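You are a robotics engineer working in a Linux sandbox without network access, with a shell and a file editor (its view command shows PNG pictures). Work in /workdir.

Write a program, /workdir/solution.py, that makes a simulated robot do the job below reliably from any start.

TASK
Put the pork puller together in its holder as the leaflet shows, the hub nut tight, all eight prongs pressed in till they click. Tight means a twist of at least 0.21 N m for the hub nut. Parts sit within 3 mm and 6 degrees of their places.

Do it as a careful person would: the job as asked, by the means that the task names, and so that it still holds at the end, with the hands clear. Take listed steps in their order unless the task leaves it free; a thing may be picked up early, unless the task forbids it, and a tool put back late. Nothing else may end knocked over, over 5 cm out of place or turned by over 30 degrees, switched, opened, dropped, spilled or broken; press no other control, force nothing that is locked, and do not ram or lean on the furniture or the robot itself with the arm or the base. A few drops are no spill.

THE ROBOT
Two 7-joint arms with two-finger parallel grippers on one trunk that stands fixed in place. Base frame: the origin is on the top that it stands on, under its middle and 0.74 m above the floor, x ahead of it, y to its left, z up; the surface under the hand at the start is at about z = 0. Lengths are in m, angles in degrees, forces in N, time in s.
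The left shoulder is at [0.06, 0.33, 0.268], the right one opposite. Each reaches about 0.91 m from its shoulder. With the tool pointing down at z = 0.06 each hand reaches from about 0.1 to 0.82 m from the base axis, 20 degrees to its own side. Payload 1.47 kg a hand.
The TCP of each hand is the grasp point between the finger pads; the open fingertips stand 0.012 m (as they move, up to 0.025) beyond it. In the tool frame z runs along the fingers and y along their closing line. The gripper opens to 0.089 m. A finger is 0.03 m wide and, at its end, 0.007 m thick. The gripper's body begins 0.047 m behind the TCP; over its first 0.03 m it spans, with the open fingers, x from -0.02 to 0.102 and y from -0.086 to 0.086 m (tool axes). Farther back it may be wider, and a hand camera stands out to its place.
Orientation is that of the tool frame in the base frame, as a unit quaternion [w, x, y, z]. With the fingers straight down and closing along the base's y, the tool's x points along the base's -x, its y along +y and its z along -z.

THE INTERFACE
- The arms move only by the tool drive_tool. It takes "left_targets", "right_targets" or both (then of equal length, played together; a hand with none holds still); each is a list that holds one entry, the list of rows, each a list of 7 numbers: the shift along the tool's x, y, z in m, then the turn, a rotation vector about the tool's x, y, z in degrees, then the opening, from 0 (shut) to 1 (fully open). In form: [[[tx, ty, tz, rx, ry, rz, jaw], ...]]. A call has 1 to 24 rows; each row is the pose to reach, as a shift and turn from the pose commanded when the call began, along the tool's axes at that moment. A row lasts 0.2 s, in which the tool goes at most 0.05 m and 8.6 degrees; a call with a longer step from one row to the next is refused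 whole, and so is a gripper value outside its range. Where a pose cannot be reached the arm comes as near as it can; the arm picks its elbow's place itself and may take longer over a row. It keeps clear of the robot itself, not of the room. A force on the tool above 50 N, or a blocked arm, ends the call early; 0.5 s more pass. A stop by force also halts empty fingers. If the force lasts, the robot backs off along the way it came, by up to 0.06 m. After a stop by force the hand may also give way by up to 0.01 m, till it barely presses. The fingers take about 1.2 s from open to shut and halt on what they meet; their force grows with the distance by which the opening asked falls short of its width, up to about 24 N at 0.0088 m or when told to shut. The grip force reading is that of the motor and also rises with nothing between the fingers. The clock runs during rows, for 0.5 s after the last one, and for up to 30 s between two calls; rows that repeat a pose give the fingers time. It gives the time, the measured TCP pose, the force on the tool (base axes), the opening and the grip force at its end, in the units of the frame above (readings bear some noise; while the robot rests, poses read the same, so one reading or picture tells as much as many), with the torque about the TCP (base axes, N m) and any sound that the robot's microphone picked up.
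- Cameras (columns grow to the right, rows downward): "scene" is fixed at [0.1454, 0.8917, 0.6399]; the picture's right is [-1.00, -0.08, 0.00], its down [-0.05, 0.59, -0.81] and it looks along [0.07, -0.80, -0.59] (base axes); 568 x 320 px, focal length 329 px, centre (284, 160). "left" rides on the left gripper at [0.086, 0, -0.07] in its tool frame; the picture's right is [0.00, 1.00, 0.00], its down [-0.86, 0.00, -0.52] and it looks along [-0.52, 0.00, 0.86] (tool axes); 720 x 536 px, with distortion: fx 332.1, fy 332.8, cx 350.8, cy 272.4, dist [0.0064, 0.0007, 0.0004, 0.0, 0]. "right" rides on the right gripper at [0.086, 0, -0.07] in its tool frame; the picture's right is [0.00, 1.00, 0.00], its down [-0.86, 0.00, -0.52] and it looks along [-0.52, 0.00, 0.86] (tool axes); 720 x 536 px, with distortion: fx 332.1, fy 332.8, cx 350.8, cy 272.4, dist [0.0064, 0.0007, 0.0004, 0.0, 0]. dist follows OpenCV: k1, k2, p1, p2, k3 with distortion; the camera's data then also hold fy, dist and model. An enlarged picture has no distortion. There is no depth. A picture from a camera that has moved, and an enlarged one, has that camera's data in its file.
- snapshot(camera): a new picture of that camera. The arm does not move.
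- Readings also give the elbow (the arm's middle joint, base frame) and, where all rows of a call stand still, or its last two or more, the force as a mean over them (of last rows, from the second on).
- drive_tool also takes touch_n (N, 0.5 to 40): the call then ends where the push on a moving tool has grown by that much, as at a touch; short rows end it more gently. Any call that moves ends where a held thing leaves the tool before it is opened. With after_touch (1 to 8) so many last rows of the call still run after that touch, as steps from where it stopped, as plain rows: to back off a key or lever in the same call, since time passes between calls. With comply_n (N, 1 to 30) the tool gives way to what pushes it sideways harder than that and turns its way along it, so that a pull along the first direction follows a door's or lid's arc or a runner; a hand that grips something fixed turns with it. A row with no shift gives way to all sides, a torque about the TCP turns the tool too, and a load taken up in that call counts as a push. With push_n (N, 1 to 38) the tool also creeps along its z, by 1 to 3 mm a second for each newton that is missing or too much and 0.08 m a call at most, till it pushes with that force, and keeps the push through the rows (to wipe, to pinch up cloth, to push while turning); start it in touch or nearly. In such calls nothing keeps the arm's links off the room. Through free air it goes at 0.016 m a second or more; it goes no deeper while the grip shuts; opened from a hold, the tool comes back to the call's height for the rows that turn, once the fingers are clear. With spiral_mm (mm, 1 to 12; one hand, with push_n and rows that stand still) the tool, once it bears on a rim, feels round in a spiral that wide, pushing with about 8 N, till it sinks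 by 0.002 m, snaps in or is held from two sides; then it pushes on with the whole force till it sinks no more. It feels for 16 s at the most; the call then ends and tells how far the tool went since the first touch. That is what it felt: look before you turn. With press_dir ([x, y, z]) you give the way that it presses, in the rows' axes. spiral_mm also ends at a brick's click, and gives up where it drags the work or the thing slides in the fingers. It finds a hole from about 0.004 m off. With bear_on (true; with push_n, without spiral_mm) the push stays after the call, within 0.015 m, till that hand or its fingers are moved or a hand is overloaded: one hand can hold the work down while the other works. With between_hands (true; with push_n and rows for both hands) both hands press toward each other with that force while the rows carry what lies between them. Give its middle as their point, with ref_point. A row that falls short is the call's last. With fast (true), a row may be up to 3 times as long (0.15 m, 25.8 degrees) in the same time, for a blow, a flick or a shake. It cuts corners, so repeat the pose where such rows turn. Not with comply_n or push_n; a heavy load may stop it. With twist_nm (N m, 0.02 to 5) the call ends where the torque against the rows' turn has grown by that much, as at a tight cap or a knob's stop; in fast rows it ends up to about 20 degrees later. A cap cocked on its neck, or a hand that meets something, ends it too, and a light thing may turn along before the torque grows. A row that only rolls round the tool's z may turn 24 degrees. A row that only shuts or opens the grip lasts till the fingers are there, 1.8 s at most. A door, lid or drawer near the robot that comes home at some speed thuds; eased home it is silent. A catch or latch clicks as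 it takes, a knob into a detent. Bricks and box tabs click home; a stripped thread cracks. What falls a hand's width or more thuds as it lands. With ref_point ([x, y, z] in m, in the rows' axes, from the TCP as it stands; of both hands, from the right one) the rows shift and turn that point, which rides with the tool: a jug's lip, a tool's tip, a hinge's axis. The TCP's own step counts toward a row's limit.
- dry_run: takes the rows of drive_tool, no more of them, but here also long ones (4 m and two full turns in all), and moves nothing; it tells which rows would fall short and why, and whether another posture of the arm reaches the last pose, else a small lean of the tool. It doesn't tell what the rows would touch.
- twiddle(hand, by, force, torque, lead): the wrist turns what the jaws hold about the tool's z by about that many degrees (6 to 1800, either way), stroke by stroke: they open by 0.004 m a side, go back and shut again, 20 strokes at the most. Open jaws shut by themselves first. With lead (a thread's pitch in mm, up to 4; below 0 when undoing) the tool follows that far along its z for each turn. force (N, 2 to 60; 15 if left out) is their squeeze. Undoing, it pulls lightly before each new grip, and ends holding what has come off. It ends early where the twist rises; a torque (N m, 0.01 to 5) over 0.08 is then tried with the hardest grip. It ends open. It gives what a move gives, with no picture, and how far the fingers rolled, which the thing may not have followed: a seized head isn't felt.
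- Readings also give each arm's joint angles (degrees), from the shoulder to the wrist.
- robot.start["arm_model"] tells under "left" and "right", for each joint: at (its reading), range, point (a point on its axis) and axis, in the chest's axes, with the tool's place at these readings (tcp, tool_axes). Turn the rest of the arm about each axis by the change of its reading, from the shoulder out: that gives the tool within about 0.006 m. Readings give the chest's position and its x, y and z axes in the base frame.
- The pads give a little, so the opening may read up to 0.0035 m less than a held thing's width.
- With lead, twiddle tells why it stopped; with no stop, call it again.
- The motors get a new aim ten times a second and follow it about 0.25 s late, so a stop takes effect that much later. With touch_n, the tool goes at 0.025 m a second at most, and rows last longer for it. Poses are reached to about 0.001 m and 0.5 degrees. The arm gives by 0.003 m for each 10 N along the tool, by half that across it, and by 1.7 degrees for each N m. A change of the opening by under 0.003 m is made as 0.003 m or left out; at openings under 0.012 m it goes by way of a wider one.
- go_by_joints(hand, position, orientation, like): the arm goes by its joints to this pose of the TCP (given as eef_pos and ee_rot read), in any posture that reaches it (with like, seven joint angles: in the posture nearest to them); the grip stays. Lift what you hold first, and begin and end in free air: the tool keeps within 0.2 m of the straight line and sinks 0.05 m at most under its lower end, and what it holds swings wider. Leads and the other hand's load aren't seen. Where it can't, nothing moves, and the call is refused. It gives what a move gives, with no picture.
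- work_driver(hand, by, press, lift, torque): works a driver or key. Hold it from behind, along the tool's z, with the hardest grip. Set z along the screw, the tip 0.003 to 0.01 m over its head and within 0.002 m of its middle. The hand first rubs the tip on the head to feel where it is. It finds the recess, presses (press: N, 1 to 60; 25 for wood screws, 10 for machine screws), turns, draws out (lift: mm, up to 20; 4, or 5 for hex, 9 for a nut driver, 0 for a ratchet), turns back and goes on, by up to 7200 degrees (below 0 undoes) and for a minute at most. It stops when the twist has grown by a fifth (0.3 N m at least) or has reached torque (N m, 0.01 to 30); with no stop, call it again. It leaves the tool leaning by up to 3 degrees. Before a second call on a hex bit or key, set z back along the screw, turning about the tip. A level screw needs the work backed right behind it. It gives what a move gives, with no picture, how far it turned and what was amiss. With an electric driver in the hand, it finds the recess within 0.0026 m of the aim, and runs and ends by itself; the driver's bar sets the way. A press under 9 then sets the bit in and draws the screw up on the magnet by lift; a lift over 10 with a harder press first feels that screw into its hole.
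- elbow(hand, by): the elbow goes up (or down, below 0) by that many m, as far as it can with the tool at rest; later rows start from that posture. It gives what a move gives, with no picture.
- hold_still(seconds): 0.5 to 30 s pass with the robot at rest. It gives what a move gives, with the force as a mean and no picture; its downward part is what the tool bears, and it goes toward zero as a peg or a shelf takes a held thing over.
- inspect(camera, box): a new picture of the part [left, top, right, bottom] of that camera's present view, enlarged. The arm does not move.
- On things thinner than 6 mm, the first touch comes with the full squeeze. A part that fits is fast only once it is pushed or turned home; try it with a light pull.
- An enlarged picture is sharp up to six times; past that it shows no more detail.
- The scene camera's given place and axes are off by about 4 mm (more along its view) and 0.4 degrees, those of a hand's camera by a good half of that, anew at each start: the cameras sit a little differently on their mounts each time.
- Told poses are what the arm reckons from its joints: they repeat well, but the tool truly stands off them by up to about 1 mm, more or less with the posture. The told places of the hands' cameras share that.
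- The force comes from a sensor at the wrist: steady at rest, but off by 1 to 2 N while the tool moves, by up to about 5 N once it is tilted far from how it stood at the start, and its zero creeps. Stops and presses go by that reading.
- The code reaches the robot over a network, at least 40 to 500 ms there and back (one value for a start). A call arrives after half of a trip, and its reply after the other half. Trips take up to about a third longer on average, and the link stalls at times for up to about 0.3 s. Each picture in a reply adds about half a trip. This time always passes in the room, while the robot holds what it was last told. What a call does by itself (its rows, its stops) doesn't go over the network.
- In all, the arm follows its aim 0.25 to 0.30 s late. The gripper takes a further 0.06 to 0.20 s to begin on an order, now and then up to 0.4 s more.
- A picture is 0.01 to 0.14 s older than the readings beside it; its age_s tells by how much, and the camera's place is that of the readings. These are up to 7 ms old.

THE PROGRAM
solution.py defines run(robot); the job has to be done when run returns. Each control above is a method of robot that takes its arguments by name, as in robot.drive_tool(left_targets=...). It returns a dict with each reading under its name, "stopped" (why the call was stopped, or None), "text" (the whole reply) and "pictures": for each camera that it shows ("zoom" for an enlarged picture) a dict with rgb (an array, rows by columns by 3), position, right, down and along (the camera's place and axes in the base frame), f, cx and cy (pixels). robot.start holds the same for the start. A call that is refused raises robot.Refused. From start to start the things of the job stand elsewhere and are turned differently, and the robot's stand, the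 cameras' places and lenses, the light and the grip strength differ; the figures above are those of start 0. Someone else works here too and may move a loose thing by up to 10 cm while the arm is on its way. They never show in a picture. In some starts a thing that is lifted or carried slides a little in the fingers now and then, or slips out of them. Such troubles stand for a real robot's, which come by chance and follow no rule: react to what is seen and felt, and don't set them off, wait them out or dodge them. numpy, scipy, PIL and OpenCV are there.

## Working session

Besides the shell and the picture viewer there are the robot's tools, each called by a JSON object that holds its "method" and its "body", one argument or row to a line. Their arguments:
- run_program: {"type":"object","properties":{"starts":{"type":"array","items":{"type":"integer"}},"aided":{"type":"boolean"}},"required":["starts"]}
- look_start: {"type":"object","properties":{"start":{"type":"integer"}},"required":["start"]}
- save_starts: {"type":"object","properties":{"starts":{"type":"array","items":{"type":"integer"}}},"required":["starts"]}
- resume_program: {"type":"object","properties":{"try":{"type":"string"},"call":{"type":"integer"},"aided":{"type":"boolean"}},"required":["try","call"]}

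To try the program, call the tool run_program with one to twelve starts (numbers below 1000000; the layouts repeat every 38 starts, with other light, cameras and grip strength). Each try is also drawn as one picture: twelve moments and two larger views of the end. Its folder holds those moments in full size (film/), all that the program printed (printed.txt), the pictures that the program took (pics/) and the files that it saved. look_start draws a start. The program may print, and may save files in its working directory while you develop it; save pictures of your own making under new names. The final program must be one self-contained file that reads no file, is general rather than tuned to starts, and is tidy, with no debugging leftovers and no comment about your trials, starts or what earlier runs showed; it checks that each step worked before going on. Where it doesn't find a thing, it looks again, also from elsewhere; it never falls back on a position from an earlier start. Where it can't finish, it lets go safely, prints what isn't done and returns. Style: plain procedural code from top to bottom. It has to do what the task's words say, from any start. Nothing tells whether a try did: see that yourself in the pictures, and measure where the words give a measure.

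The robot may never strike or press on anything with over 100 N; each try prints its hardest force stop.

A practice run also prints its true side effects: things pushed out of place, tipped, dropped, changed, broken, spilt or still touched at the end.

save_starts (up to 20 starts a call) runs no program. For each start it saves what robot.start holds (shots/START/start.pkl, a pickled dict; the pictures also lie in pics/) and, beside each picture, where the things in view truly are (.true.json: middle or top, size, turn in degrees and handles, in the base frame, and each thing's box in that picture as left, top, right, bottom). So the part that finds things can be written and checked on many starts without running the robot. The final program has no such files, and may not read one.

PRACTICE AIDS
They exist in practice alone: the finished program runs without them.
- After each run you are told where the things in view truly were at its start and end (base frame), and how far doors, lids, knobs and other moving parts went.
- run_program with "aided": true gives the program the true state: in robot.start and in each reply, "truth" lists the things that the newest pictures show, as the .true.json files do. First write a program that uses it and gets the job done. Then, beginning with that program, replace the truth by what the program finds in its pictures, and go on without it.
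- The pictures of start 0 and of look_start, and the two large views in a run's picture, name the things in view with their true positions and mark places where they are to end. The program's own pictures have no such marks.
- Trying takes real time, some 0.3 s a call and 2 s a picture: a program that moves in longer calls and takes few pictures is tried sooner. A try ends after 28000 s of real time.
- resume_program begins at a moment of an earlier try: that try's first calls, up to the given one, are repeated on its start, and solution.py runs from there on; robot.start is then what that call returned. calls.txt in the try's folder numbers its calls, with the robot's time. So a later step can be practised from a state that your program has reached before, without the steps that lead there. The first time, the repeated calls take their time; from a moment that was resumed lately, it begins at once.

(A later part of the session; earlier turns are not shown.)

```bash
cd /workdir && cat src/e_move.py
```

```text
# ---------------------------------------------------------------- the robot

job = SimpleNamespace()
FULL_OPENING = 0.0888
SHOULDER = 0.268
PACE = 0.04
OUTWARD = {'left': 1, 'right': -1}
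RESTING_JOINTS = [-45, -11, 0, 105, 0, 85, 0]


class Setback(Exception):
    """A step went wrong in a way that a fresh attempt may mend."""


def measured(hand):
    w, x, y, z = job.reading[hand + '_ee_rot']
    return job.reading[hand + '_eef_pos'] + job.offset[hand], Rotation.from_quat([x, y, z, w]).as_matrix()


def opening_of(hand):
    return job.reading[hand + '_opening']


def raised(pose, height):
    return pose[0] + UP * height, pose[1]


def note_reply(reply):
    job.reading = reply
    job.heard += [line for line in reply['text'].split('\n') if line.startswith('heard')]
    log_reply(reply)  #D


def note_loss(name, pose, place):
    """Notes where a lost part last stood, and where to look for it: all over, the nearest places first and twice."""
    spots = [place * [1, 1, 0], job.poses['holder'][0] + 0.01 * UP]
    spots += [np.array([x, y, 0]) for x in (0.14, 0.36, 0.58) for y in np.arange(-0.55, 0.56, 0.22)]
    places = [(spot, []) for spot in sorted(spots, key=lambda spot: length((spot - place)[:2]))]
    job.lost[name] = pose, places[:9] + places[:4] + places[9:]


def check_hold(hand):
    name = job.held
    if name and hand == job.hand and opening_of(hand) < max(job.width - 8 * MM, job.width / 2):
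        job.held, place = None, chain(measured(hand), job.grip)[0]
        back = (job.origin[0] - place) * [1, 1, 0]
        note_loss(name, job.origin, place + unit(back) * min(length(back), 0.04))
        raise Setback(f'the {name} slipped out of the fingers')


def mishap(trouble):
    """A setback that counts against the pose in which the hand last set to work."""
    job.mishaps.append(job.goal)
    return Setback(trouble)


def rows_for(hand, poses):
    steps = [chain(inverse(job.aim[hand]), pose) for pose in poses]
    return {hand + '_targets': [[[*np.round([*shift, *turn_of(axes)], 6).tolist(), job.jaw[hand]] for shift, axes in steps]]}


def in_rows(last, path):
    """The path with poses put in, so that no step is longer than a row may be."""
    stops = []
    for pose in path:
        shift, spin = pose[0] - last[0], turn_of(pose[1] @ last[1].T)
        count = int(max(length(shift) / PACE, length(spin) / 8)) + 1
        stops += [(last[0] + shift * k / count, turn(spin * k / count) @ last[1]) for k in range(1, count + 1)]
        last = pose
    return stops


def drive(hand, path, **options):
    """Moves the tool along straight lines through the poses. Tells whether it came to the end."""
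    while path:
        path = in_rows(job.aim[hand], path)
        stops, path = path[:24], path[24:]
        note_reply(job.robot.drive_tool(**rows_for(hand, stops), **options))
        aim, real = stops[-1], measured(hand)
        error, twist = real[0] - aim[0], turn_of(real[1] @ aim[1].T)
        arrived = not job.reading['stopped'] and length(error) < 6 * MM and length(twist) < 3
        log_drive(hand, aim, error, twist, len(stops), options)  #D
        share = 0.5 if arrived else 1
        job.aim[hand] = aim[0] + share * error, turn(share * twist) @ aim[1]
        check_hold(hand)
        if not arrived:
            return False
    return True


def trim(hand, pose, point):
    """Drives to the pose, and again till the tool's point that matters is well in place."""
    for _ in range(4):
        drive(hand, [pose], touch_n=8)
        if job.reading['stopped'] or length((to_base(measured(hand), to_local(pose, point)) - point)[:2]) < 0.45 * MM:
            break


def set_fingers(hand, opening):
    job.jaw[hand] = min(opening / FULL_OPENING, 1)
    if abs(opening_of(hand) - opening) > 2 * MM:
        note_reply(job.robot.drive_tool(**rows_for(hand, [job.aim[hand]])))


def told_camera(picture):
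    left, _, right = np.linalg.svd(np.array([picture['right'], picture['down'], picture['along']]).T)
    return np.array(picture['position']), left @ right


def make_view(hand, picture):
    position, axes = told_camera(picture)
    return prepare(SimpleNamespace(
        rgb=picture['rgb'], pose=chain((position + job.offset[hand], axes), job.mount_error[hand]),
        focal=np.array([picture['f'], picture.get('fy', picture['f'])]), bulge=picture.get('dist', [0])[0],
        centre=np.array([picture['cx'], picture['cy']]) - 0.5,
        screens=[(finger_shape(opening_of(hand)), measured(hand))]))


def wide_view(hand):
    return make_view(hand, job.robot.snapshot(camera=hand)['pictures'][hand])


def with_colours(view):
    view.masks = colour_masks(view)
    return view


def close_view(hand, points, margin):
    """An enlarged picture of the points with a margin (m) around them."""
    mount, focal, centre, size = job.camera[hand]
    local = to_local(chain(measured(hand), mount), np.reshape(points, (-1, 3)))
    pixels, reach = local[:, :2] / local[:, 2:] * focal + centre, margin / local[:, 2:] * focal
    low, high = np.clip((pixels - reach).min(0), 0, size), np.clip((pixels + reach).max(0), 0, size)
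    finest = max(1 / 6, 0.2 * MM * focal / local[:, 2].min())
    half = size / 2 * min(max(*((high - low) / size), finest), 0.95)
    middle = np.clip((low + high) / 2, half, size - half)
    box = [int(value) for value in (*(middle - half), *(middle + half))]
    return make_view(hand, job.robot.inspect(camera=hand, box=box)['pictures']['zoom'])


# ---------------------------------------------------------------- keeping clear

ROOMY = 0.025


def hand_skin(opening, width=None):
    fingers = finger_shape(opening, width)
    return np.vstack([skin(fingers[:2], 3 * MM), skin(fingers[2:] + HAND_BODY, 9 * MM)])


def lowest_finger(pose, opening):
    return to_base(pose, skin(finger_shape(opening), 0.05))[:, 2].min()


def obstacles(hand, without=()):
    """All that the hand has to keep off: shape, pose and the least gap to leave."""
    other = 'left' if hand == 'right' else 'right'
    origin = standing(0, 0)
    found = [([block((-2000, 2000), (-2000, 2000), (-100, -1.5))], origin, 2 * MM),
             ([block((720, 2000), (-2000, 2000), (0, 2000))], origin, 10 * MM),
             (ARM_BASE, standing(*BASES[hand]), 6 * MM), (MAST, origin, 6 * MM),
             (ARM_BASE + IDLE_ARM, standing(*BASES[other]), 6 * MM)]
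    for name, pose in job.poses.items():
        if name == 'leaflet':
            found.append(([block((-210, 210), (0, 120), (0, 322))], pose, 4 * MM))
        elif name not in without:
            found.append((SHAPES[name], pose, 2 * MM))
    return found


def eaves(without):
    """The space under the guard and the disc, from which there is no way straight up."""
    return [([turned([(radius_of(name) / MM, -200), (radius_of(name) / MM, 5)])], pose, 2 * MM)
            for name, pose in job.poses.items() if name in ('guard', 'disc') and name != without and pose[0][2] > 0.07]


def stacked(poses):
    """Many poses as one pair of arrays."""
    return np.array([pose[0] for pose in poses]), np.array([pose[1] for pose in poses])


def dot(first, second):
    return (first * second).sum(-1)


def arm_posture(hand, poses):
    """With the elbow upright: what the joints have to spare at each pose, as a gap, and points along wrist and forearm."""
    (places, axes), shoulder = poses, BASES[hand] + UP * SHOULDER
    along = axes[:, :, 2]
    forearm = places - 0.247 * along - shoulder
    for _ in range(6):
        hinge = unit(np.cross(forearm, along))
        offset = np.cross(hinge, along)
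        wrist = places - 0.247 * along + 0.076 * offset
        span, out = length(wrist - shoulder), unit(wrist - shoulder)
        level = unit(np.cross(UP, out))
        slope = np.arccos(np.clip((span ** 2 + 0.351 ** 2 - 0.298 ** 2) / (2 * span * 0.351), -1, 1))[:, None] + 0.2225
        forearm = np.cos(slope) * out + np.sin(slope) * np.cross(level, out)
    twist, bend, roll = np.degrees(np.arccos(np.clip(
        [dot(level, hinge), dot(forearm, along), -dot(offset, axes[:, :, 0])], -1, 1)))
    spare = [span - 0.15, 0.635 - span, (120 - twist) * MM / 2, (bend - 8) * MM, (150 - bend) * MM, (155 - roll) * MM / 4]
    balls = [places - along * k for k in (0.19, 0.25)] + [wrist - forearm * k for k in (0, 0.06, 0.12, 0.18)]
    return np.min(spare, axis=0), np.stack(balls, 1)


def gaps_left(poses, points, things):
    """For the points at each pose and for each obstacle, the gap that is left beyond its least gap, up to ROOMY.

    The points are taken in clusters, and only those clusters are looked into that may hold the nearest.
    """
    points = points[np.lexsort(np.floor(points / 0.03).T)]
    clusters = np.pad(points, ((0, -len(points) % 40), (0, 0)), 'edge').reshape(-1, 40, 3)
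    middles = clusters.mean(1)
    sizes, gaps = length(clusters - middles[:, None]).max(1), np.full((len(things), len(poses[0])), ROOMY)
    for row, (shape, place, least) in zip(gaps, things):
        places, axes = to_local(place, poses[0])[:, None], poses[1].transpose(0, 2, 1) @ place[1]
        near = np.flatnonzero(distance(shape, places[:, 0]) < length(points).max() + ROOMY + least)
        rough = distance(shape, middles @ axes[near] + places[near]) - least
        k, cluster = np.nonzero(rough - sizes < np.minimum((rough + sizes).min(1, keepdims=True), ROOMY))
        np.minimum.at(row, near[k], distance(shape, clusters[cluster] @ axes[near[k]] + places[near[k]]).min(1) - least)
    return gaps.T


def spare_room(hand, poses, points, things):
    """For each pose and obstacle, the gap that hand and arm leave beyond its least gap; last, the same for the joints."""
    joints, balls = arm_posture(hand, poses)
    room = gaps_left(poses, points, things)
    for column, (shape, place, least) in zip(room.T, things):
        if shape is not ARM_BASE:
            column[:] = np.minimum(column, distance(shape, to_local(place, balls)).min(1) - 0.055 - least)
    return np.c_[room, np.minimum(joints, ROOMY)]


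def arm_terms(hand, pose):
    """The pose as bearing and radius about the arm's base, height, the tool's swing (two values) and its roll."""
    away = pose[0] - BASES[hand]
    axes = turn(-UP * heading(away)) @ pose[1] * [1, -1, -1]
    pivot = np.cross(UP, axes[:, 2])
    swing = pivot / max(length(pivot), 1e-9) * tilt_of((None, axes))
    return np.array([heading(away), length(away[:2]), away[2], *swing[:2], heading((turn(-swing) @ axes)[:, 0])])


def arm_pose(hand, terms):
    bearing, radius, height, swing_x, swing_y, roll = terms
    axes = turn(UP * bearing) @ turn([swing_x, swing_y, 0]) @ turn(UP * roll) * [1, -1, -1]
    return BASES[hand] + (*around(radius, bearing), height), axes


def route(hand, goal, height, reach=1):
    """Poses that rise to the height, swing round the arm's base within the reach, and come down to the goal."""
    ends = [arm_terms(hand, job.aim[hand]), arm_terms(hand, goal)]
    wound = job.reading[hand + '_joint angles'][6] * OUTWARD[hand]
    ends[0][5] = wound + wrap(ends[0][5] - wound)
    tops = [np.array([bearing, max(radius, min(0.1 + 0.7 * height, 0.22)) if height > z else radius, max(height, z), *rest])
            for bearing, radius, z, *rest in ends]
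    swing = [np.array([bearing, min(radius, reach), *rest]) for bearing, radius, *rest in tops]
    corners, poses = [ends[0], tops[0], *swing, tops[1], ends[1]], []
    for first, second in zip(corners, corners[1:]):
        change = abs(second - first)
        way = length([np.radians(change[0]) * max(first[1], second[1]), *change[1:3]])
        count = int(np.ceil(max(way / PACE, (change[0] + length(change[3:])) / 8) * 1.05))
        poses += [arm_pose(hand, first + (second - first) * k / count) for k in range(1, count + 1)]
    return poses or [goal]


def clear_route(hand, goal):
    """The lowest route on which the hand and what it holds pass all that is in the way."""
    things, points = obstacles(hand), hand_skin(opening_of(hand))
    if job.held:
        points = np.vstack([points, to_base(job.grip, skin(SHAPES[job.held], 9 * MM))])
    ends = stacked([job.aim[hand], goal])
    at_ends, best, best_slack = spare_room(hand, ends, points, things), None, -np.inf
    far_out = length((ends[0] - BASES[hand])[:, :2]).max() > 0.46
    for reach, height in product((1, 0.42)[:1 + far_out], np.arange(min(*ends[0][:, 2], 0.4), 0.45, 0.02)):
        path = route(hand, goal, height, reach)
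        away, room = length(stacked(path)[0][:, None] - ends[0]), spare_room(hand, stacked(path), points, things)
        slack = (room - np.minimum((at_ends - 2 * MM + 0.1 * away[..., None]).min(1), [0.02] * len(things) + [0])).min()
        if slack > best_slack and (room > np.minimum(at_ends.min(0), 0) - 1.5 * MM)[:, :-1].all():
            best, best_slack = path, slack
        if best_slack >= 0:
            break
    if best is None:
        raise mishap(f'the {hand} hand has no clear way')
    log(f'travel {hand} to {goal[0].round(3)} top {max(p[0][2] for p in best):.3f} slack {best_slack / MM:.1f}')  #D
    return best


def in_reach(hand, goal):
    """Asks the robot whether the hand can come down to the goal, and a little beyond."""
    path = route(hand, raised(goal, 0.05), max(goal[0][2] + 0.06, 0.25))
    path = path[::-(len(path) // 23 + 1)][::-1] + [raised(goal, -3 * MM)]
    return 'fall short' not in job.robot.dry_run(**rows_for(hand, path))['text']


def travel(hand, goal):
    """Takes the hand to the goal. An elbow that has sagged is set upright, an arm that is stuck high up is unwound."""
    job.goal = hand, goal
    for attempt in range(3):
        arrived = drive(hand, clear_route(hand, goal))
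        if not arrived and job.reading['stopped']:
            break
        if not arrived and attempt == 1 and job.aim[hand][0][2] > 0.24:
            reset_arm(hand)
        elif not arrived or abs(job.reading[hand + '_joint angles'][2]) > 30:
            note_reply(job.robot.elbow(hand=hand, by=0.2))
        if arrived:
            return
    raise mishap(f'the {hand} hand did not get where it was sent')


def lookout(hand, bearing):
    """A high pose with the camera looking straight down."""
    return arm_pose(hand, [bearing * OUTWARD[hand], 0.29, 0.37, 0, -31, 0])


def resting(hand, bearing=45):
    """A high, upright pose with the elbow above the shoulder."""
    return arm_pose(hand, [bearing * OUTWARD[hand], 0.42, 0.37, 0, 0, 0])


def reset_arm(hand):
    """From high up, brings the arm to its resting pose in its plain posture."""
    position, axes = resting(hand)
    x, y, z, w = Rotation.from_matrix(axes).as_quat()
    note_reply(job.robot.go_by_joints(hand=hand, position=position.tolist(), orientation=[w, x, y, z], like=RESTING_JOINTS))
    job.aim[hand] = measured(hand)


def park(hand):
    if length(job.aim[hand][0] - resting(hand)[0]) > 0.02:
        travel(hand, resting(hand))
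        if np.abs(np.subtract(job.reading[hand + '_joint angles'], RESTING_JOINTS)).max() > 15:
            reset_arm(hand)


def use(hand):
    """Parks the other arm, so that this one has the table to itself."""
    park('left' if hand == 'right' else 'right')
    job.hand = hand
```

```bash
cd /workdir && sed -n 1,480p src/f_task.py
```

```text
# ---------------------------------------------------------------- looking around

FURNITURE = ['leaflet', 'holder', 'rack']
LOOSE_PARTS = ['guard', 'disc', 'sleeve', 'nut']
FAR_MERIT = 0.28
NEAR_MERIT = 0.36
TRACE = 0.16


def bodies(without=()):
    return [(SHAPES[name], pose) for name, pose in job.poses.items() if name not in without]


def loaded_rack():
    return SHAPES['rack'] + [solid for name in job.racked for solid in set_at(SHAPES[name], RACK_PLACES[name])]


def set_rack(pose):
    job.poses['rack'] = pose
    job.poses.update({name: chain(pose, standing(*np.array(RACK_PLACES[name]) * MM)) for name in job.racked})


def survey(bearings):
    views = []
    for hand in BASES:
        use(hand)
        set_fingers(hand, FULL_OPENING)
        for bearing in bearings:
            travel(hand, lookout(hand, bearing))
            views.append(with_colours(wide_view(hand)))
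    return views


def recognise(names, views):
    """Notes where the views show those of the things that are missing. Of two in one place, the likelier counts."""
    found = [(name, merit, pose) for name in names if name not in job.poses
             for pose, merit in candidates(name, loaded_rack() if name == 'rack' else SHAPES[name], views, bodies())]
    for name, merit, pose in sorted(found, key=merit_of, reverse=True):
        if merit > FAR_MERIT and name not in job.poses and all(length(pose[0] - at[0]) > 0.025 for at in job.poses.values()):
            log(f'find {name} {show(pose)} q{merit:.2f}')  #D
            job.poses[name] = pose
            if name == 'rack':
                set_rack(pose)


def find_things(names):
    """Looks the table over, again from other places if need be. Only the furniture has to be found here."""
    views = []
    for bearings in ((50, 8, -35), (70, 30, -14, -60)):
        if any(name not in job.poses for name in names):
            views += survey(bearings)
            recognise([name for name in names if name in FURNITURE], views)
            recognise([name for name in names if name in LOOSE_PARTS], views)
    missing = [name for name in FURNITURE if name not in job.poses]
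    if missing:
        raise Setback('not found: ' + ', '.join(missing))


def in_sight(hand, tool, spots):
    """How well the hand's camera would see each of the spots with the tool at the pose."""
    mount, focal, centre, size = job.camera[hand]
    camera = chain(tool, mount)
    local = to_local(camera, spots)
    pixels = local[:, :2] / local[:, 2:] * focal + centre
    seen = ((pixels > 40) & (pixels < size - 40)).all(1)
    seen[seen] = unhidden(spots[seen], camera[0], [(finger_shape(FULL_OPENING), tool), *TRUNK, *bodies()])
    return seen / np.maximum(length(local), 0.45)


def roomy_poses(hand, terms):
    """Those of the poses, given in the arm's terms, at which the open hand has room to spare."""
    poses = [arm_pose(hand, values) for values in terms]
    room = spare_room(hand, stacked(poses), hand_skin(FULL_OPENING), obstacles(hand))
    return [pose for pose, gaps in zip(poses, room) if gaps.min() > 8 * MM]


def look_round(spots, tried):
    """Three enlarged views from high up, chosen so that each spot shows in most of them, and from different sides.

    Their places are added to the list of those that have been tried.
    """
    options = [(hand, pose) for hand in BASES for pose in roomy_poses(hand, [
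        [bearing * OUTWARD[hand], radius, 0.37, 0, lean, 0]
        for bearing in range(-60, 76, 15) for radius, lean in ((0.22, -31), (0.33, -31), (0.42, 0))])]
    sights = np.array([in_sight(hand, pose, spots) for hand, pose in options])
    eyes = np.array([chain(pose, job.camera[hand][0])[0] for hand, pose in options])
    wanted, views = np.ones(len(spots)), []
    for _ in range(3):
        novelty = np.min([np.ones(len(eyes)), *[length(eyes - eye) / 0.2 for eye in tried]], axis=0)
        best = np.argmax(sights @ wanted * novelty * [1 + 0.2 * (hand == job.hand) for hand, _ in options])
        wanted[sights[best] > 0] *= 0.5
        tried.append(eyes[best])
        hand, pose = options[best]
        use(hand)
        set_fingers(hand, FULL_OPENING)
        travel(hand, pose)
        views.append(with_colours(close_view(hand, spots, 0.02)))
    return views


def look_closer(name, guess, grounds):
    """Measures a stray part in views of its own; tells whether it is there."""
    points = to_base(guess, skin(SHAPES[name], height_of(name) / 4))
    views = look_round(points[::len(points) // 60 + 1], [])
    log_search(name, views, guess[0])  #D
    cells = open_cells(points.mean(0), 0.03, job.poses['leaflet'])
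    guesses = [guess, *likely_poses(name, views, job.poses, cells, grounds)[:4], *[flipped(name, guess)] * (name not in COLOURS)]
    pose, merit = max((fit_stray(name, guess, views, bodies()) for guess in guesses), key=merit_of)
    if merit > NEAR_MERIT:
        job.poses[name] = pose
        log_truth('found', job.hand, name)  #D
    return merit > NEAR_MERIT


def find_stray(name):
    """Searches the table and the top of the stack for a part. It may also be where it last stood, or in its seat."""
    if name not in job.lost:
        note_loss(name, seat_of(name), job.poses['holder'][0])
    (last, places), grounds = job.lost[name], ground_heights(bodies())
    while places:
        place, tried = places.pop(0)
        on_stack = place[2] > 0
        cells = open_cells(place, 0.085 if on_stack else 0.16, job.poses['leaflet'])
        if not len(cells):
            continue
        few = tuple(cells[::len(cells) // 100 + 1].T)
        views = look_round(MAP[few] + grounds[0 if on_stack else 1][few][:, None] * UP, tried)
        log_search(name, views, place)  #D
        guesses = [last, seat_of(name), raised(seat_of(name), 0.016), *likely_poses(name, views, job.poses, cells, grounds)]
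        found = sorted((fit_stray(name, guess, views, bodies()) for guess in guesses), key=merit_of, reverse=True)
        elsewhere = [result for result in found if length(result[0][0] - found[0][0][0]) > height_of(name)]
        if any(merit > FAR_MERIT and look_closer(name, pose, grounds) for pose, merit in found[:1] + elsewhere[:1]):
            return
    raise Setback(f'the {name} is nowhere to be seen')


def wrist_sweep(hand, height):
    """Poses over the holder, or nearly so, through which the wrist can roll as far as may be."""
    bearing, radius = arm_terms(hand, job.poses['holder'])[:2]
    sweeps = []
    for aside, above in product((0, 0.03, 0.06, 0.09), (0, 0.05)):
        reach = min(radius, 0.57) + aside * np.sign(0.38 - radius)
        poses = [arm_pose(hand, [bearing, reach, height + above, 0, 0, roll]) for roll in range(-120, 121, 10)]
        roomy = spare_room(hand, stacked(poses), hand_skin(FULL_OPENING), obstacles(hand)).min(1) > 6 * MM
        stretches = np.split(np.flatnonzero(roomy), np.flatnonzero(np.diff(np.flatnonzero(roomy)) > 1) + 1)
        sweeps += [(len(numbers) - 60 * (aside + above), [poses[k] for k in numbers]) for numbers in stretches if len(numbers)]
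    return max(sweeps, key=lambda sweep: sweep[0], default=(0, []))[1]


def calibrate(hand):
    """Finds how the camera truly sits on the hand, from views of the holder with the wrist turned."""
    use(hand)
    holder, low, high = job.poses['holder'], wrist_sweep(hand, 0.11), wrist_sweep(hand, 0.22)
    views, marks, pixels = [], [], []
    for share, poses in ((0, high), (0.05, low), (0.5, low), (0.95, low), (1, high)):
        order = np.argsort(abs(np.linspace(0, 1, len(poses)) - share))
        pose = next((poses[k] for k in order if in_reach(hand, poses[k])), None)
        if pose is None or not persist(1, travel, hand, pose):
            continue
        view = close_view(hand, holder[0], 0.085)
        seen, merit = fit([view], SHAPES['holder'], holder, [10, 10, 4, 0.5, 0.5, 3], [12, 12, 0, 0, 0, 2],
                          others=bodies(['holder']))
        if merit > 0.4:
            views.append(view)
            marks.append(to_local(seen, visible_edges(view, SHAPES['holder'], seen)[0]))
            pixels.append(project(view, to_base(seen, marks[-1])))
    if len(views) < 3:
        raise Setback(f'the {hand} camera did not get a good look at the holder')

    def solved(values):
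        return (values[:3], turn(values[3:6])), shifted(holder, [*values[6:8], 0, 0, 0, values[8]], (holder[0], np.eye(3)))

    def misfit(values):
        error, place = solved(values * spread)
        moved = [SimpleNamespace(**{**vars(view), 'pose': chain(view.pose, error)}) for view in views]
        misses = [project(view, to_base(place, mark)) - seen for view, mark, seen in zip(moved, marks, pixels)]
        return np.r_[np.vstack(misses).ravel() * 0.1, values]

    spread = np.array([2.5 * MM] * 3 + [0.3] * 3 + [10 * MM, 10 * MM, 3])
    result = least_squares(misfit, np.zeros(9))
    job.mount_error[hand], place = solved(result.x * spread)
    log(f'calibrate {hand} {(result.x * spread)[:3] / MM} {(result.x * spread)[3:6]} {show(place)} rms {10 * np.std(result.fun[:-9]):.2f}')  #D
    if job.calibrated:
        job.offset[hand] = holder[0] - place[0]
        job.aim[hand] = job.aim[hand][0] + job.offset[hand], job.aim[hand][1]
    else:
        job.poses['holder'] = place
    job.calibrated.append(hand)


# ---------------------------------------------------------------- choosing a grip

def grip_rule(lows, body, width, approach, release, entry, spins=range(0, 360, 15)):
    """In mm: heights for the fingers' lowest corner over the foot of the standing part, the stretch of the lying part that
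    can be gripped, its width, the openings to come and to let go with, and how deep it goes in; then the sides to grip it from."""
    sizes = dict(lows=lows, body=body, width=width, approach=approach, release=release, entry=entry)
    return SimpleNamespace(spins=spins, **{key: np.multiply(value, MM) for key, value in sizes.items()})


GRIPS = {'shaft': grip_rule([96, 114], [60, 136], 12, 36, 36, 35.5),
         'guard': grip_rule([10], [], 32, 56, 52, 98),
         'sleeve': grip_rule([14, 22], [0, 36], 24, 44, 42, 76),
         'disc': grip_rule([11], [], 28, 37, 37, 40, range(45, 360, 90)),
         'nut': grip_rule([4, 8], [0, 18], 28, 48, 42, 9.5),
         **{name: grip_rule([20, 32], [0, 43], 12, 32, 22, 10) for name in PRONGS[:4]},
         **{name: grip_rule([30, 52], [0, 65], 12, 32, 22, 10) for name in PRONGS[4:]}}
REVERSIBLE = ('sleeve', 'nut')
SEATS = {'shaft': 16 * MM, 'guard': 74 * MM, 'sleeve': 96 * MM, 'disc': 132 * MM, 'nut': 162.5 * MM}
STEPS = [*SEATS, *PRONGS]
NUT_DOWN = 156 * MM


def seat_of(name):
    """The pose that the part takes when it is put in its place."""
    if name in PRONGS:
        kind, _, number = name.split()
        return chain(job.poses['disc'], standing(*np.array([*SOCKETS[kind][int(number) - 1], 6]) * MM))
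    base = job.poses['holder'][0] if name == 'shaft' else to_base(job.poses['shaft'], UP * height_of('shaft'))
    return standing(*base[:2], SEATS[name], yaw_of(job.poses['holder']))


def set_disc(pose):
    job.poses['disc'] = pose
    job.poses.update({name: seat_of(name) for name in PRONGS if name in job.placed})


def spun(pose, spin):
    return chain(pose, standing(0, 0, 0, spin))


def tool_on(name, lean, low, depth=None):
    """The tool's pose in the part's frame. With a depth, the fingers reach only so far past a lying part's axis."""
    axes, cos, sin = turn([0, lean, 0]) * [1, -1, -1], np.cos(np.radians(lean)), abs(np.sin(np.radians(lean)))
    past = 10 * MM * sin if depth is None else depth - 16 * MM * cos
    return np.array([-np.sign(lean) * past, 0, low + 16 * MM * sin]) - axes[:, 2] * fingertip(GRIPS[name].width), axes


def cross_grips(name):
    """Grips across a lying part from either end, with the pads' deepest corner anywhere along it.

    Only with the tool halfway between upright and level can the part then be stood on the table.
    """
    (start, end), middle, radius, grips = GRIPS[name].body, height_of(name) / 2, GRIPS[name].width / 2, []
    for corner, lean, depth in product(np.arange(start + 2 * MM, end + 0.025, 7 * MM), (88, -88, 74, -74, 60, -60, 45, -45),
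                                       np.unique(np.round([radius - 0.8 * MM, radius - 3 * MM, radius / 2], 4))):
        slope = abs(np.radians(lean))
        held = np.clip([corner - min(depth * np.tan(slope), 0.032), corner + depth / np.tan(slope)], start, end)
        if np.ptp(held) > 4 * MM:
            tool, cost = tool_on(name, lean, corner - 0.032 * np.sin(slope), depth), 0.04 / depth + 0.06 / np.ptp(held)
            bonus = 18 * (abs(lean) == 45 and corner > 0.022 and name != 'shaft')
            grips += [(cost + 150 * abs(held.mean() - middle) - bonus, tool),
                      (cost + 150 * abs(start + end - held.mean() - middle) - bonus * (name in REVERSIBLE),
                       chain(((start + end) * UP, turn([180, 0, 0])), tool))]
    return grips


def end_grips(name):
    """Grips from end to end of a lying part, for one that has rolled against something."""
    height = height_of(name)
    return [(8 + 40 / depth + abs(offset) / 2, (np.array([fingertip(height) - depth * MM, offset * MM, height / 2]),
                                                turn([0, -90, 0]) @ turn(UP * side)))
            for side, offset, depth in product((-90, 90), (0, 6, -6, 12, -12), (2.5, 4.5, 9))]


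def grip_styles(name, to_seat):
    """Ways to hold the part as it now rests: a cost and the tool's pose on it, by the width that it has there."""
    rule, tilt = GRIPS[name], tilt_of(job.poses[name])
    styles, lying = {rule.width: []}, tilt > 30 and len(rule.body)
    if tilt < 70 or not lying:
        styles[rule.width] += [(8 * k + max(lean / 3, -lean / 2), tool_on(name, lean, low))
                               for k, low in enumerate(rule.lows if name in job.lost else rule.lows[:1])
                               for lean in (0, 10, 20, 30, 40, -12, -24, -35, -45, -58)]
    if lying and (name == 'shaft' or not to_seat):
        styles[rule.width] += cross_grips(name)
    if lying and not to_seat and height_of(name) < 0.08:
        styles[height_of(name)] = end_grips(name)
    return {width: grips for width, grips in styles.items() if grips}


def way_out(axes, lying):
    """Two shifts by which the tool leaves a grip: up between its fingers, then on up or, if the part lies, back."""
    across = axes[..., 1]
    up = unit(UP - across * across[..., 2:])
    return (0.012 * up, 0.012 * up - 0.06 * axes[..., 2]) if lying else (0.04 * up, 0.07 * up)


def awkwardness(hand, poses, points, things, lying=False, leeway=0):
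    """How tight things are for the tool at each of the poses and on its way out; endless where it doesn't fit."""
    places, axes = poses
    room, (first, last) = np.full((len(places), len(things) + 1), ROOMY), way_out(axes, lying)
    room[:, -1] = np.where(axes[:, 2, 2] < -0.05, np.minimum(arm_posture(hand, poses)[0], ROOMY), -1)
    for shift, cloud in ((0, points[::29]), (0, points), (first, points), ((first + last) / 2, points), (last, points)):
        fits = (room.min(1) > -leeway) & (room[:, -1] > 0)
        room[fits] = np.minimum(room[fits], spare_room(hand, ((places + shift)[fits], axes[fits]), cloud, things))
    costs = 10 * ((1 - room / ROOMY) ** 2).sum(1) - 8 / MM * np.minimum(room.min(1), 0)
    for place, failed in (pose for owner, pose in job.mishaps if owner == hand):
        likeness = np.maximum((axes * failed).sum((1, 2)) - 2.4, 0) / 0.6
        costs += (length(places - place) < 0.15) * (3 + 12 * likeness)
    return np.where((room.min(1) > -leeway) & (room[:, -1] > 0), costs, np.inf)


def pick_costs(name, hand, tools, points, leeway):
    """How awkward it is to take the part with the tool at each of the poses, and to bring it out into the open."""
    part, lying = job.poses[name], tilt_of(job.poses[name]) > 30
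    costs = awkwardness(hand, tools, points, obstacles(hand, [name]), lying, leeway)
    fits = np.flatnonzero(costs < np.inf)
    shifts = way_out(tools[1][fits], lying)[1]
    for poses, cloud in (((tools[0][fits] + shifts, tools[1][fits]), points),
                         ((part[0] + shifts, part[1] + 0 * tools[1][fits]), skin(SHAPES[name], 6 * MM))):
        costs[fits[(gaps_left(poses, cloud, eaves(name)) < 0).any(1)]] = np.inf
    return costs


def put_costs(name, hand, tools, points, on_shaft, leeway=0):
    return awkwardness(hand, tools, points, obstacles(hand, [*STEPS[:STEPS.index(name)] * on_shaft, name]), leeway=leeway)


def grip_plans(name, seat):
    """Plans to take the part, those with most room first. If it is only to be moved aside, they may be tight."""
    rule, here, plans = GRIPS[name], job.poses[name], []
    spins = np.array(rule.spins) + (round(heading(here[1][2])) if tilt_of(here) > 30 and name != 'disc' else 0)
    barred = np.where((spins - spins[:, None]) % 90 * (name in KEYED), np.inf, 0)
    for hand, (width, grips) in product(BASES, grip_styles(name, bool(seat)).items()):
        picks, puts = ([chain(part, tool) for (_, tool), part in product(grips, [spun(pose, spin) for spin in spins])]
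                       for pose in (here, seat or here))
        reach = length(here[0] - BASES[hand]) ** 2 + length((seat or here)[0] - BASES[hand]) ** 2
        costs = np.array([[cost + 5 * reach] * len(spins) for cost, _ in grips])[:, :, None] + barred
        if seat:
            points = hand_skin(rule.release, width)
            costs += put_costs(name, hand, stacked(puts), points, name in SEATS).reshape(len(grips), 1, -1)
        put_spins, costs = costs.argmin(2).ravel(), costs.min(2).ravel()
        for extra, play in [(0, rule.approach - rule.width), (5, 7 * MM)][:1 + (name in job.lost)]:
            opening = min(width + play, FULL_OPENING)
            totals = costs + extra + pick_costs(name, hand, stacked(picks), hand_skin(opening, width), 0 if seat else 1.3 * MM)
            plans += [SimpleNamespace(cost=totals[k], hand=hand, width=width, opening=opening, tool=picks[k],
                                      on_part=chain(inverse(here), picks[k]), at_seat=puts[k - k % len(spins) + put_spins[k]])
                      for k in np.flatnonzero(totals < np.inf)]
    return sorted(plans, key=lambda plan: plan.cost)


def choose_grip(name, seat=None):
    """The best plan that the robot itself finds in reach, or None."""
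    plans = grip_plans(name, seat)
    for count, plan in enumerate(plans[:40]):
        use(plan.hand)
        if in_reach(plan.hand, plan.tool) and (not seat or in_reach(plan.hand, plan.at_seat)):
            log_plan(name, seat, plan, count, len(plans))  #D
            return plan
    log(f'no plan of {len(plans)}')  #D
    return None


def choose_place(hand, places, opening, extras=0):
    """Of the places for the held part, the number of the one at which the hand has most room; or None."""
    tools = [chain(place, inverse(job.grip)) for place in places]
    on_shaft = bool(length((places[0][0] - job.poses['holder'][0])[:2]) < 0.02)
    costs = put_costs(job.held, hand, stacked(tools), hand_skin(opening, job.width), on_shaft, 1.5 * MM) + extras
    return next((k for k in np.argsort(costs)[:24] if costs[k] < np.inf and in_reach(hand, tools[k])), None)


# ---------------------------------------------------------------- taking a part

def lose(name):
    """Forgets where a thing was, and gives up the attempt."""
    pose = job.poses.pop(name)
    for carried in job.racked if name == 'rack' else ():
        del job.poses[carried]
    job.racked = [other for other in job.racked if other != name]
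    job.placed = [other for other in job.placed if other != name]
    note_loss(name, pose, pose[0])
    raise mishap(f'the {name} is not where it was')


def spot_part(hand, name, search):
    """Measures the part where it is thought to rest, with the rack if it stands in that."""
    pose = job.poses[name]
    ends = ends_of(name, pose)
    if name in job.racked:
        view = close_view(hand, ends, 0.03 + search * MM)
        ranges = [search, search, 0, 0, 0, search / 4]
        rack, merit = fit([view], loaded_rack(), job.poses['rack'], ranges, ranges, (pose[0], np.eye(3)),
                          bodies(['rack', *job.racked]))
        if merit < FAR_MERIT:
            lose('rack')
        set_rack(rack)
        if fit([view], SHAPES[name], job.poses[name], [0.3, 0.3, 0.3, 0.3, 0.3, 0], others=bodies([name]))[1] < TRACE:
            lose(name)
        return
    view = close_view(hand, ends, radius_of(name) + (search + 4) * MM)
    askew = tilt_of(pose) > 0.1
    spin = search / 2 * (name == 'disc' or tilt_of(pose) > 30)
    spread, ranges = [search, search, 0.5, askew, askew, spin], [search, search, 0, 0, 0, spin]
    seen, merit = fit([view], SHAPES[name], pose, spread, ranges, (ends.mean(0), np.eye(3)), bodies([name]))
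    if name in PRONGS and tilt_of(pose) > 30:
        other, other_merit = fit([view], SHAPES[name], flipped(name, seen), [3, 3, 0.5, 1, 1, 2], [4, 4, 0, 0, 0, 2],
                                 (ends.mean(0), np.eye(3)), bodies([name]))
        if other_merit > max(merit + 0.08, NEAR_MERIT):
            job.poses[name] = other
            raise Setback(f'the {name} lies the other way round')
    if merit < (NEAR_MERIT if name in COLOURS else FAR_MERIT):
        lose(name)
    job.poses[name] = seen


def shut_on(name, plan):
    """With the open fingers round the part, measures it once more and grips it."""
    hand = plan.hand
    spot_part(hand, name, 3)
    tool = chain(job.poses[name], plan.on_part)
    if length(tool[0] - measured(hand)[0]) > 0.8 * MM:
        trim(hand, tool, to_base(tool, 0.02 * UP))
    set_fingers(hand, 0)
    job.width, job.opening = opening_of(hand), plan.opening
    if not (5 * MM if name in PRONGS else plan.width - 3.5 * MM) < job.width < plan.width + 3.5 * MM:
        raise mishap(f'the fingers did not close on the {name}')
    job.held, job.origin, job.taken_at = name, job.poses.pop(name), measured(hand)
    job.grip = chain(inverse(measured(hand)), job.origin)
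    job.grip[0][1] -= ends_of(name, job.grip)[:, 1].mean()
    job.racked = [other for other in job.racked if other != name]
    log_truth('gripped', hand, name)  #D


def take(name, plan):
    """Grips the part and brings it out into the open. Where that fails, the hand comes out by the same way."""
    hand, shifts = plan.hand, way_out(plan.tool[1], tilt_of(job.poses[name]) > 30)
    set_fingers(hand, plan.opening)
    travel(hand, (plan.tool[0] + shifts[1], plan.tool[1]))
    spot_part(hand, name, 12)
    tool = chain(job.poses[name], plan.on_part)
    if pick_costs(name, hand, stacked([tool]), hand_skin(plan.opening, plan.width), 1.6 * MM)[0] == np.inf:
        raise Setback(f'the {name} needs another grip')
    near, far = ((tool[0] + shift, tool[1]) for shift in shifts)
    trim(hand, far, to_base(far, 0.02 * UP))
    try:
        if not drive(hand, [near, tool], touch_n=4) and length(measured(hand)[0] - tool[0]) > 2 * MM:
            raise mishap(f'the fingers did not get down to the {name}')
        shut_on(name, plan)
        drive(hand, [near], touch_n=15)
        if opening_of(hand) < job.width - 1.5 * MM:
            set_down(hand)
            note_loss(name, job.poses.pop(name), job.origin[0])
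            raise mishap(f'the {name} slid through the fingers')
        drive(hand, [far], touch_n=15)
    except Setback:
        set_fingers(hand, plan.opening)
        for pose in (near, far):
            drive(hand, [pose], touch_n=6)
        raise


def set_down(hand):
    """Lowers the held part, which is over the place where it is to be left, till it rests, and lets go."""
    name = job.held
    drive(hand, [raised(chain(job.origin, inverse(job.grip)), -1 * MM)], touch_n=3)
    job.held, job.poses[name] = None, job.origin
    set_fingers(hand, job.opening)


def openness(spots, without=()):
    """How far each spot is from the things that hinder a hand."""
    gaps = [distance(shape, to_local(pose, spots)) for shape, pose in bodies(without)]
    gaps += [length((spots - place)[..., :2]) - 0.12 for place in (*BASES.values(), 0, job.poses['holder'][0])]
    return np.min(gaps, axis=0)


def free_spots(name, hand):
    """Places on the table in easy reach, with room all round and near where the held part was; and their costs."""
    spots = np.array([(x, y, 0.02) for x in np.arange(0.18, 0.47, 0.04) for y in np.arange(-0.6, 0.61, 0.04)])
    spots = spots[length(spots - BASES[hand]) < 0.56]
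    gaps = openness(spots) - max(radius_of(name), height_of(name) / 2)
    costs, best = 15 * length(spots - job.origin[0]) - 150 * np.minimum(gaps, 0.08), []
    for k in np.argsort(costs):
        if gaps[k] > 0.02 and len(best) < 10 and all(length(spots[k] - spots[other]) > 0.06 for other in best):
            best.append(k)
    return spots[best], costs[best]


def standing_up_costs(name, hand, places):
    """How awkward it would be to take the part from where it lies at each of the places, so as to stand it up."""
```

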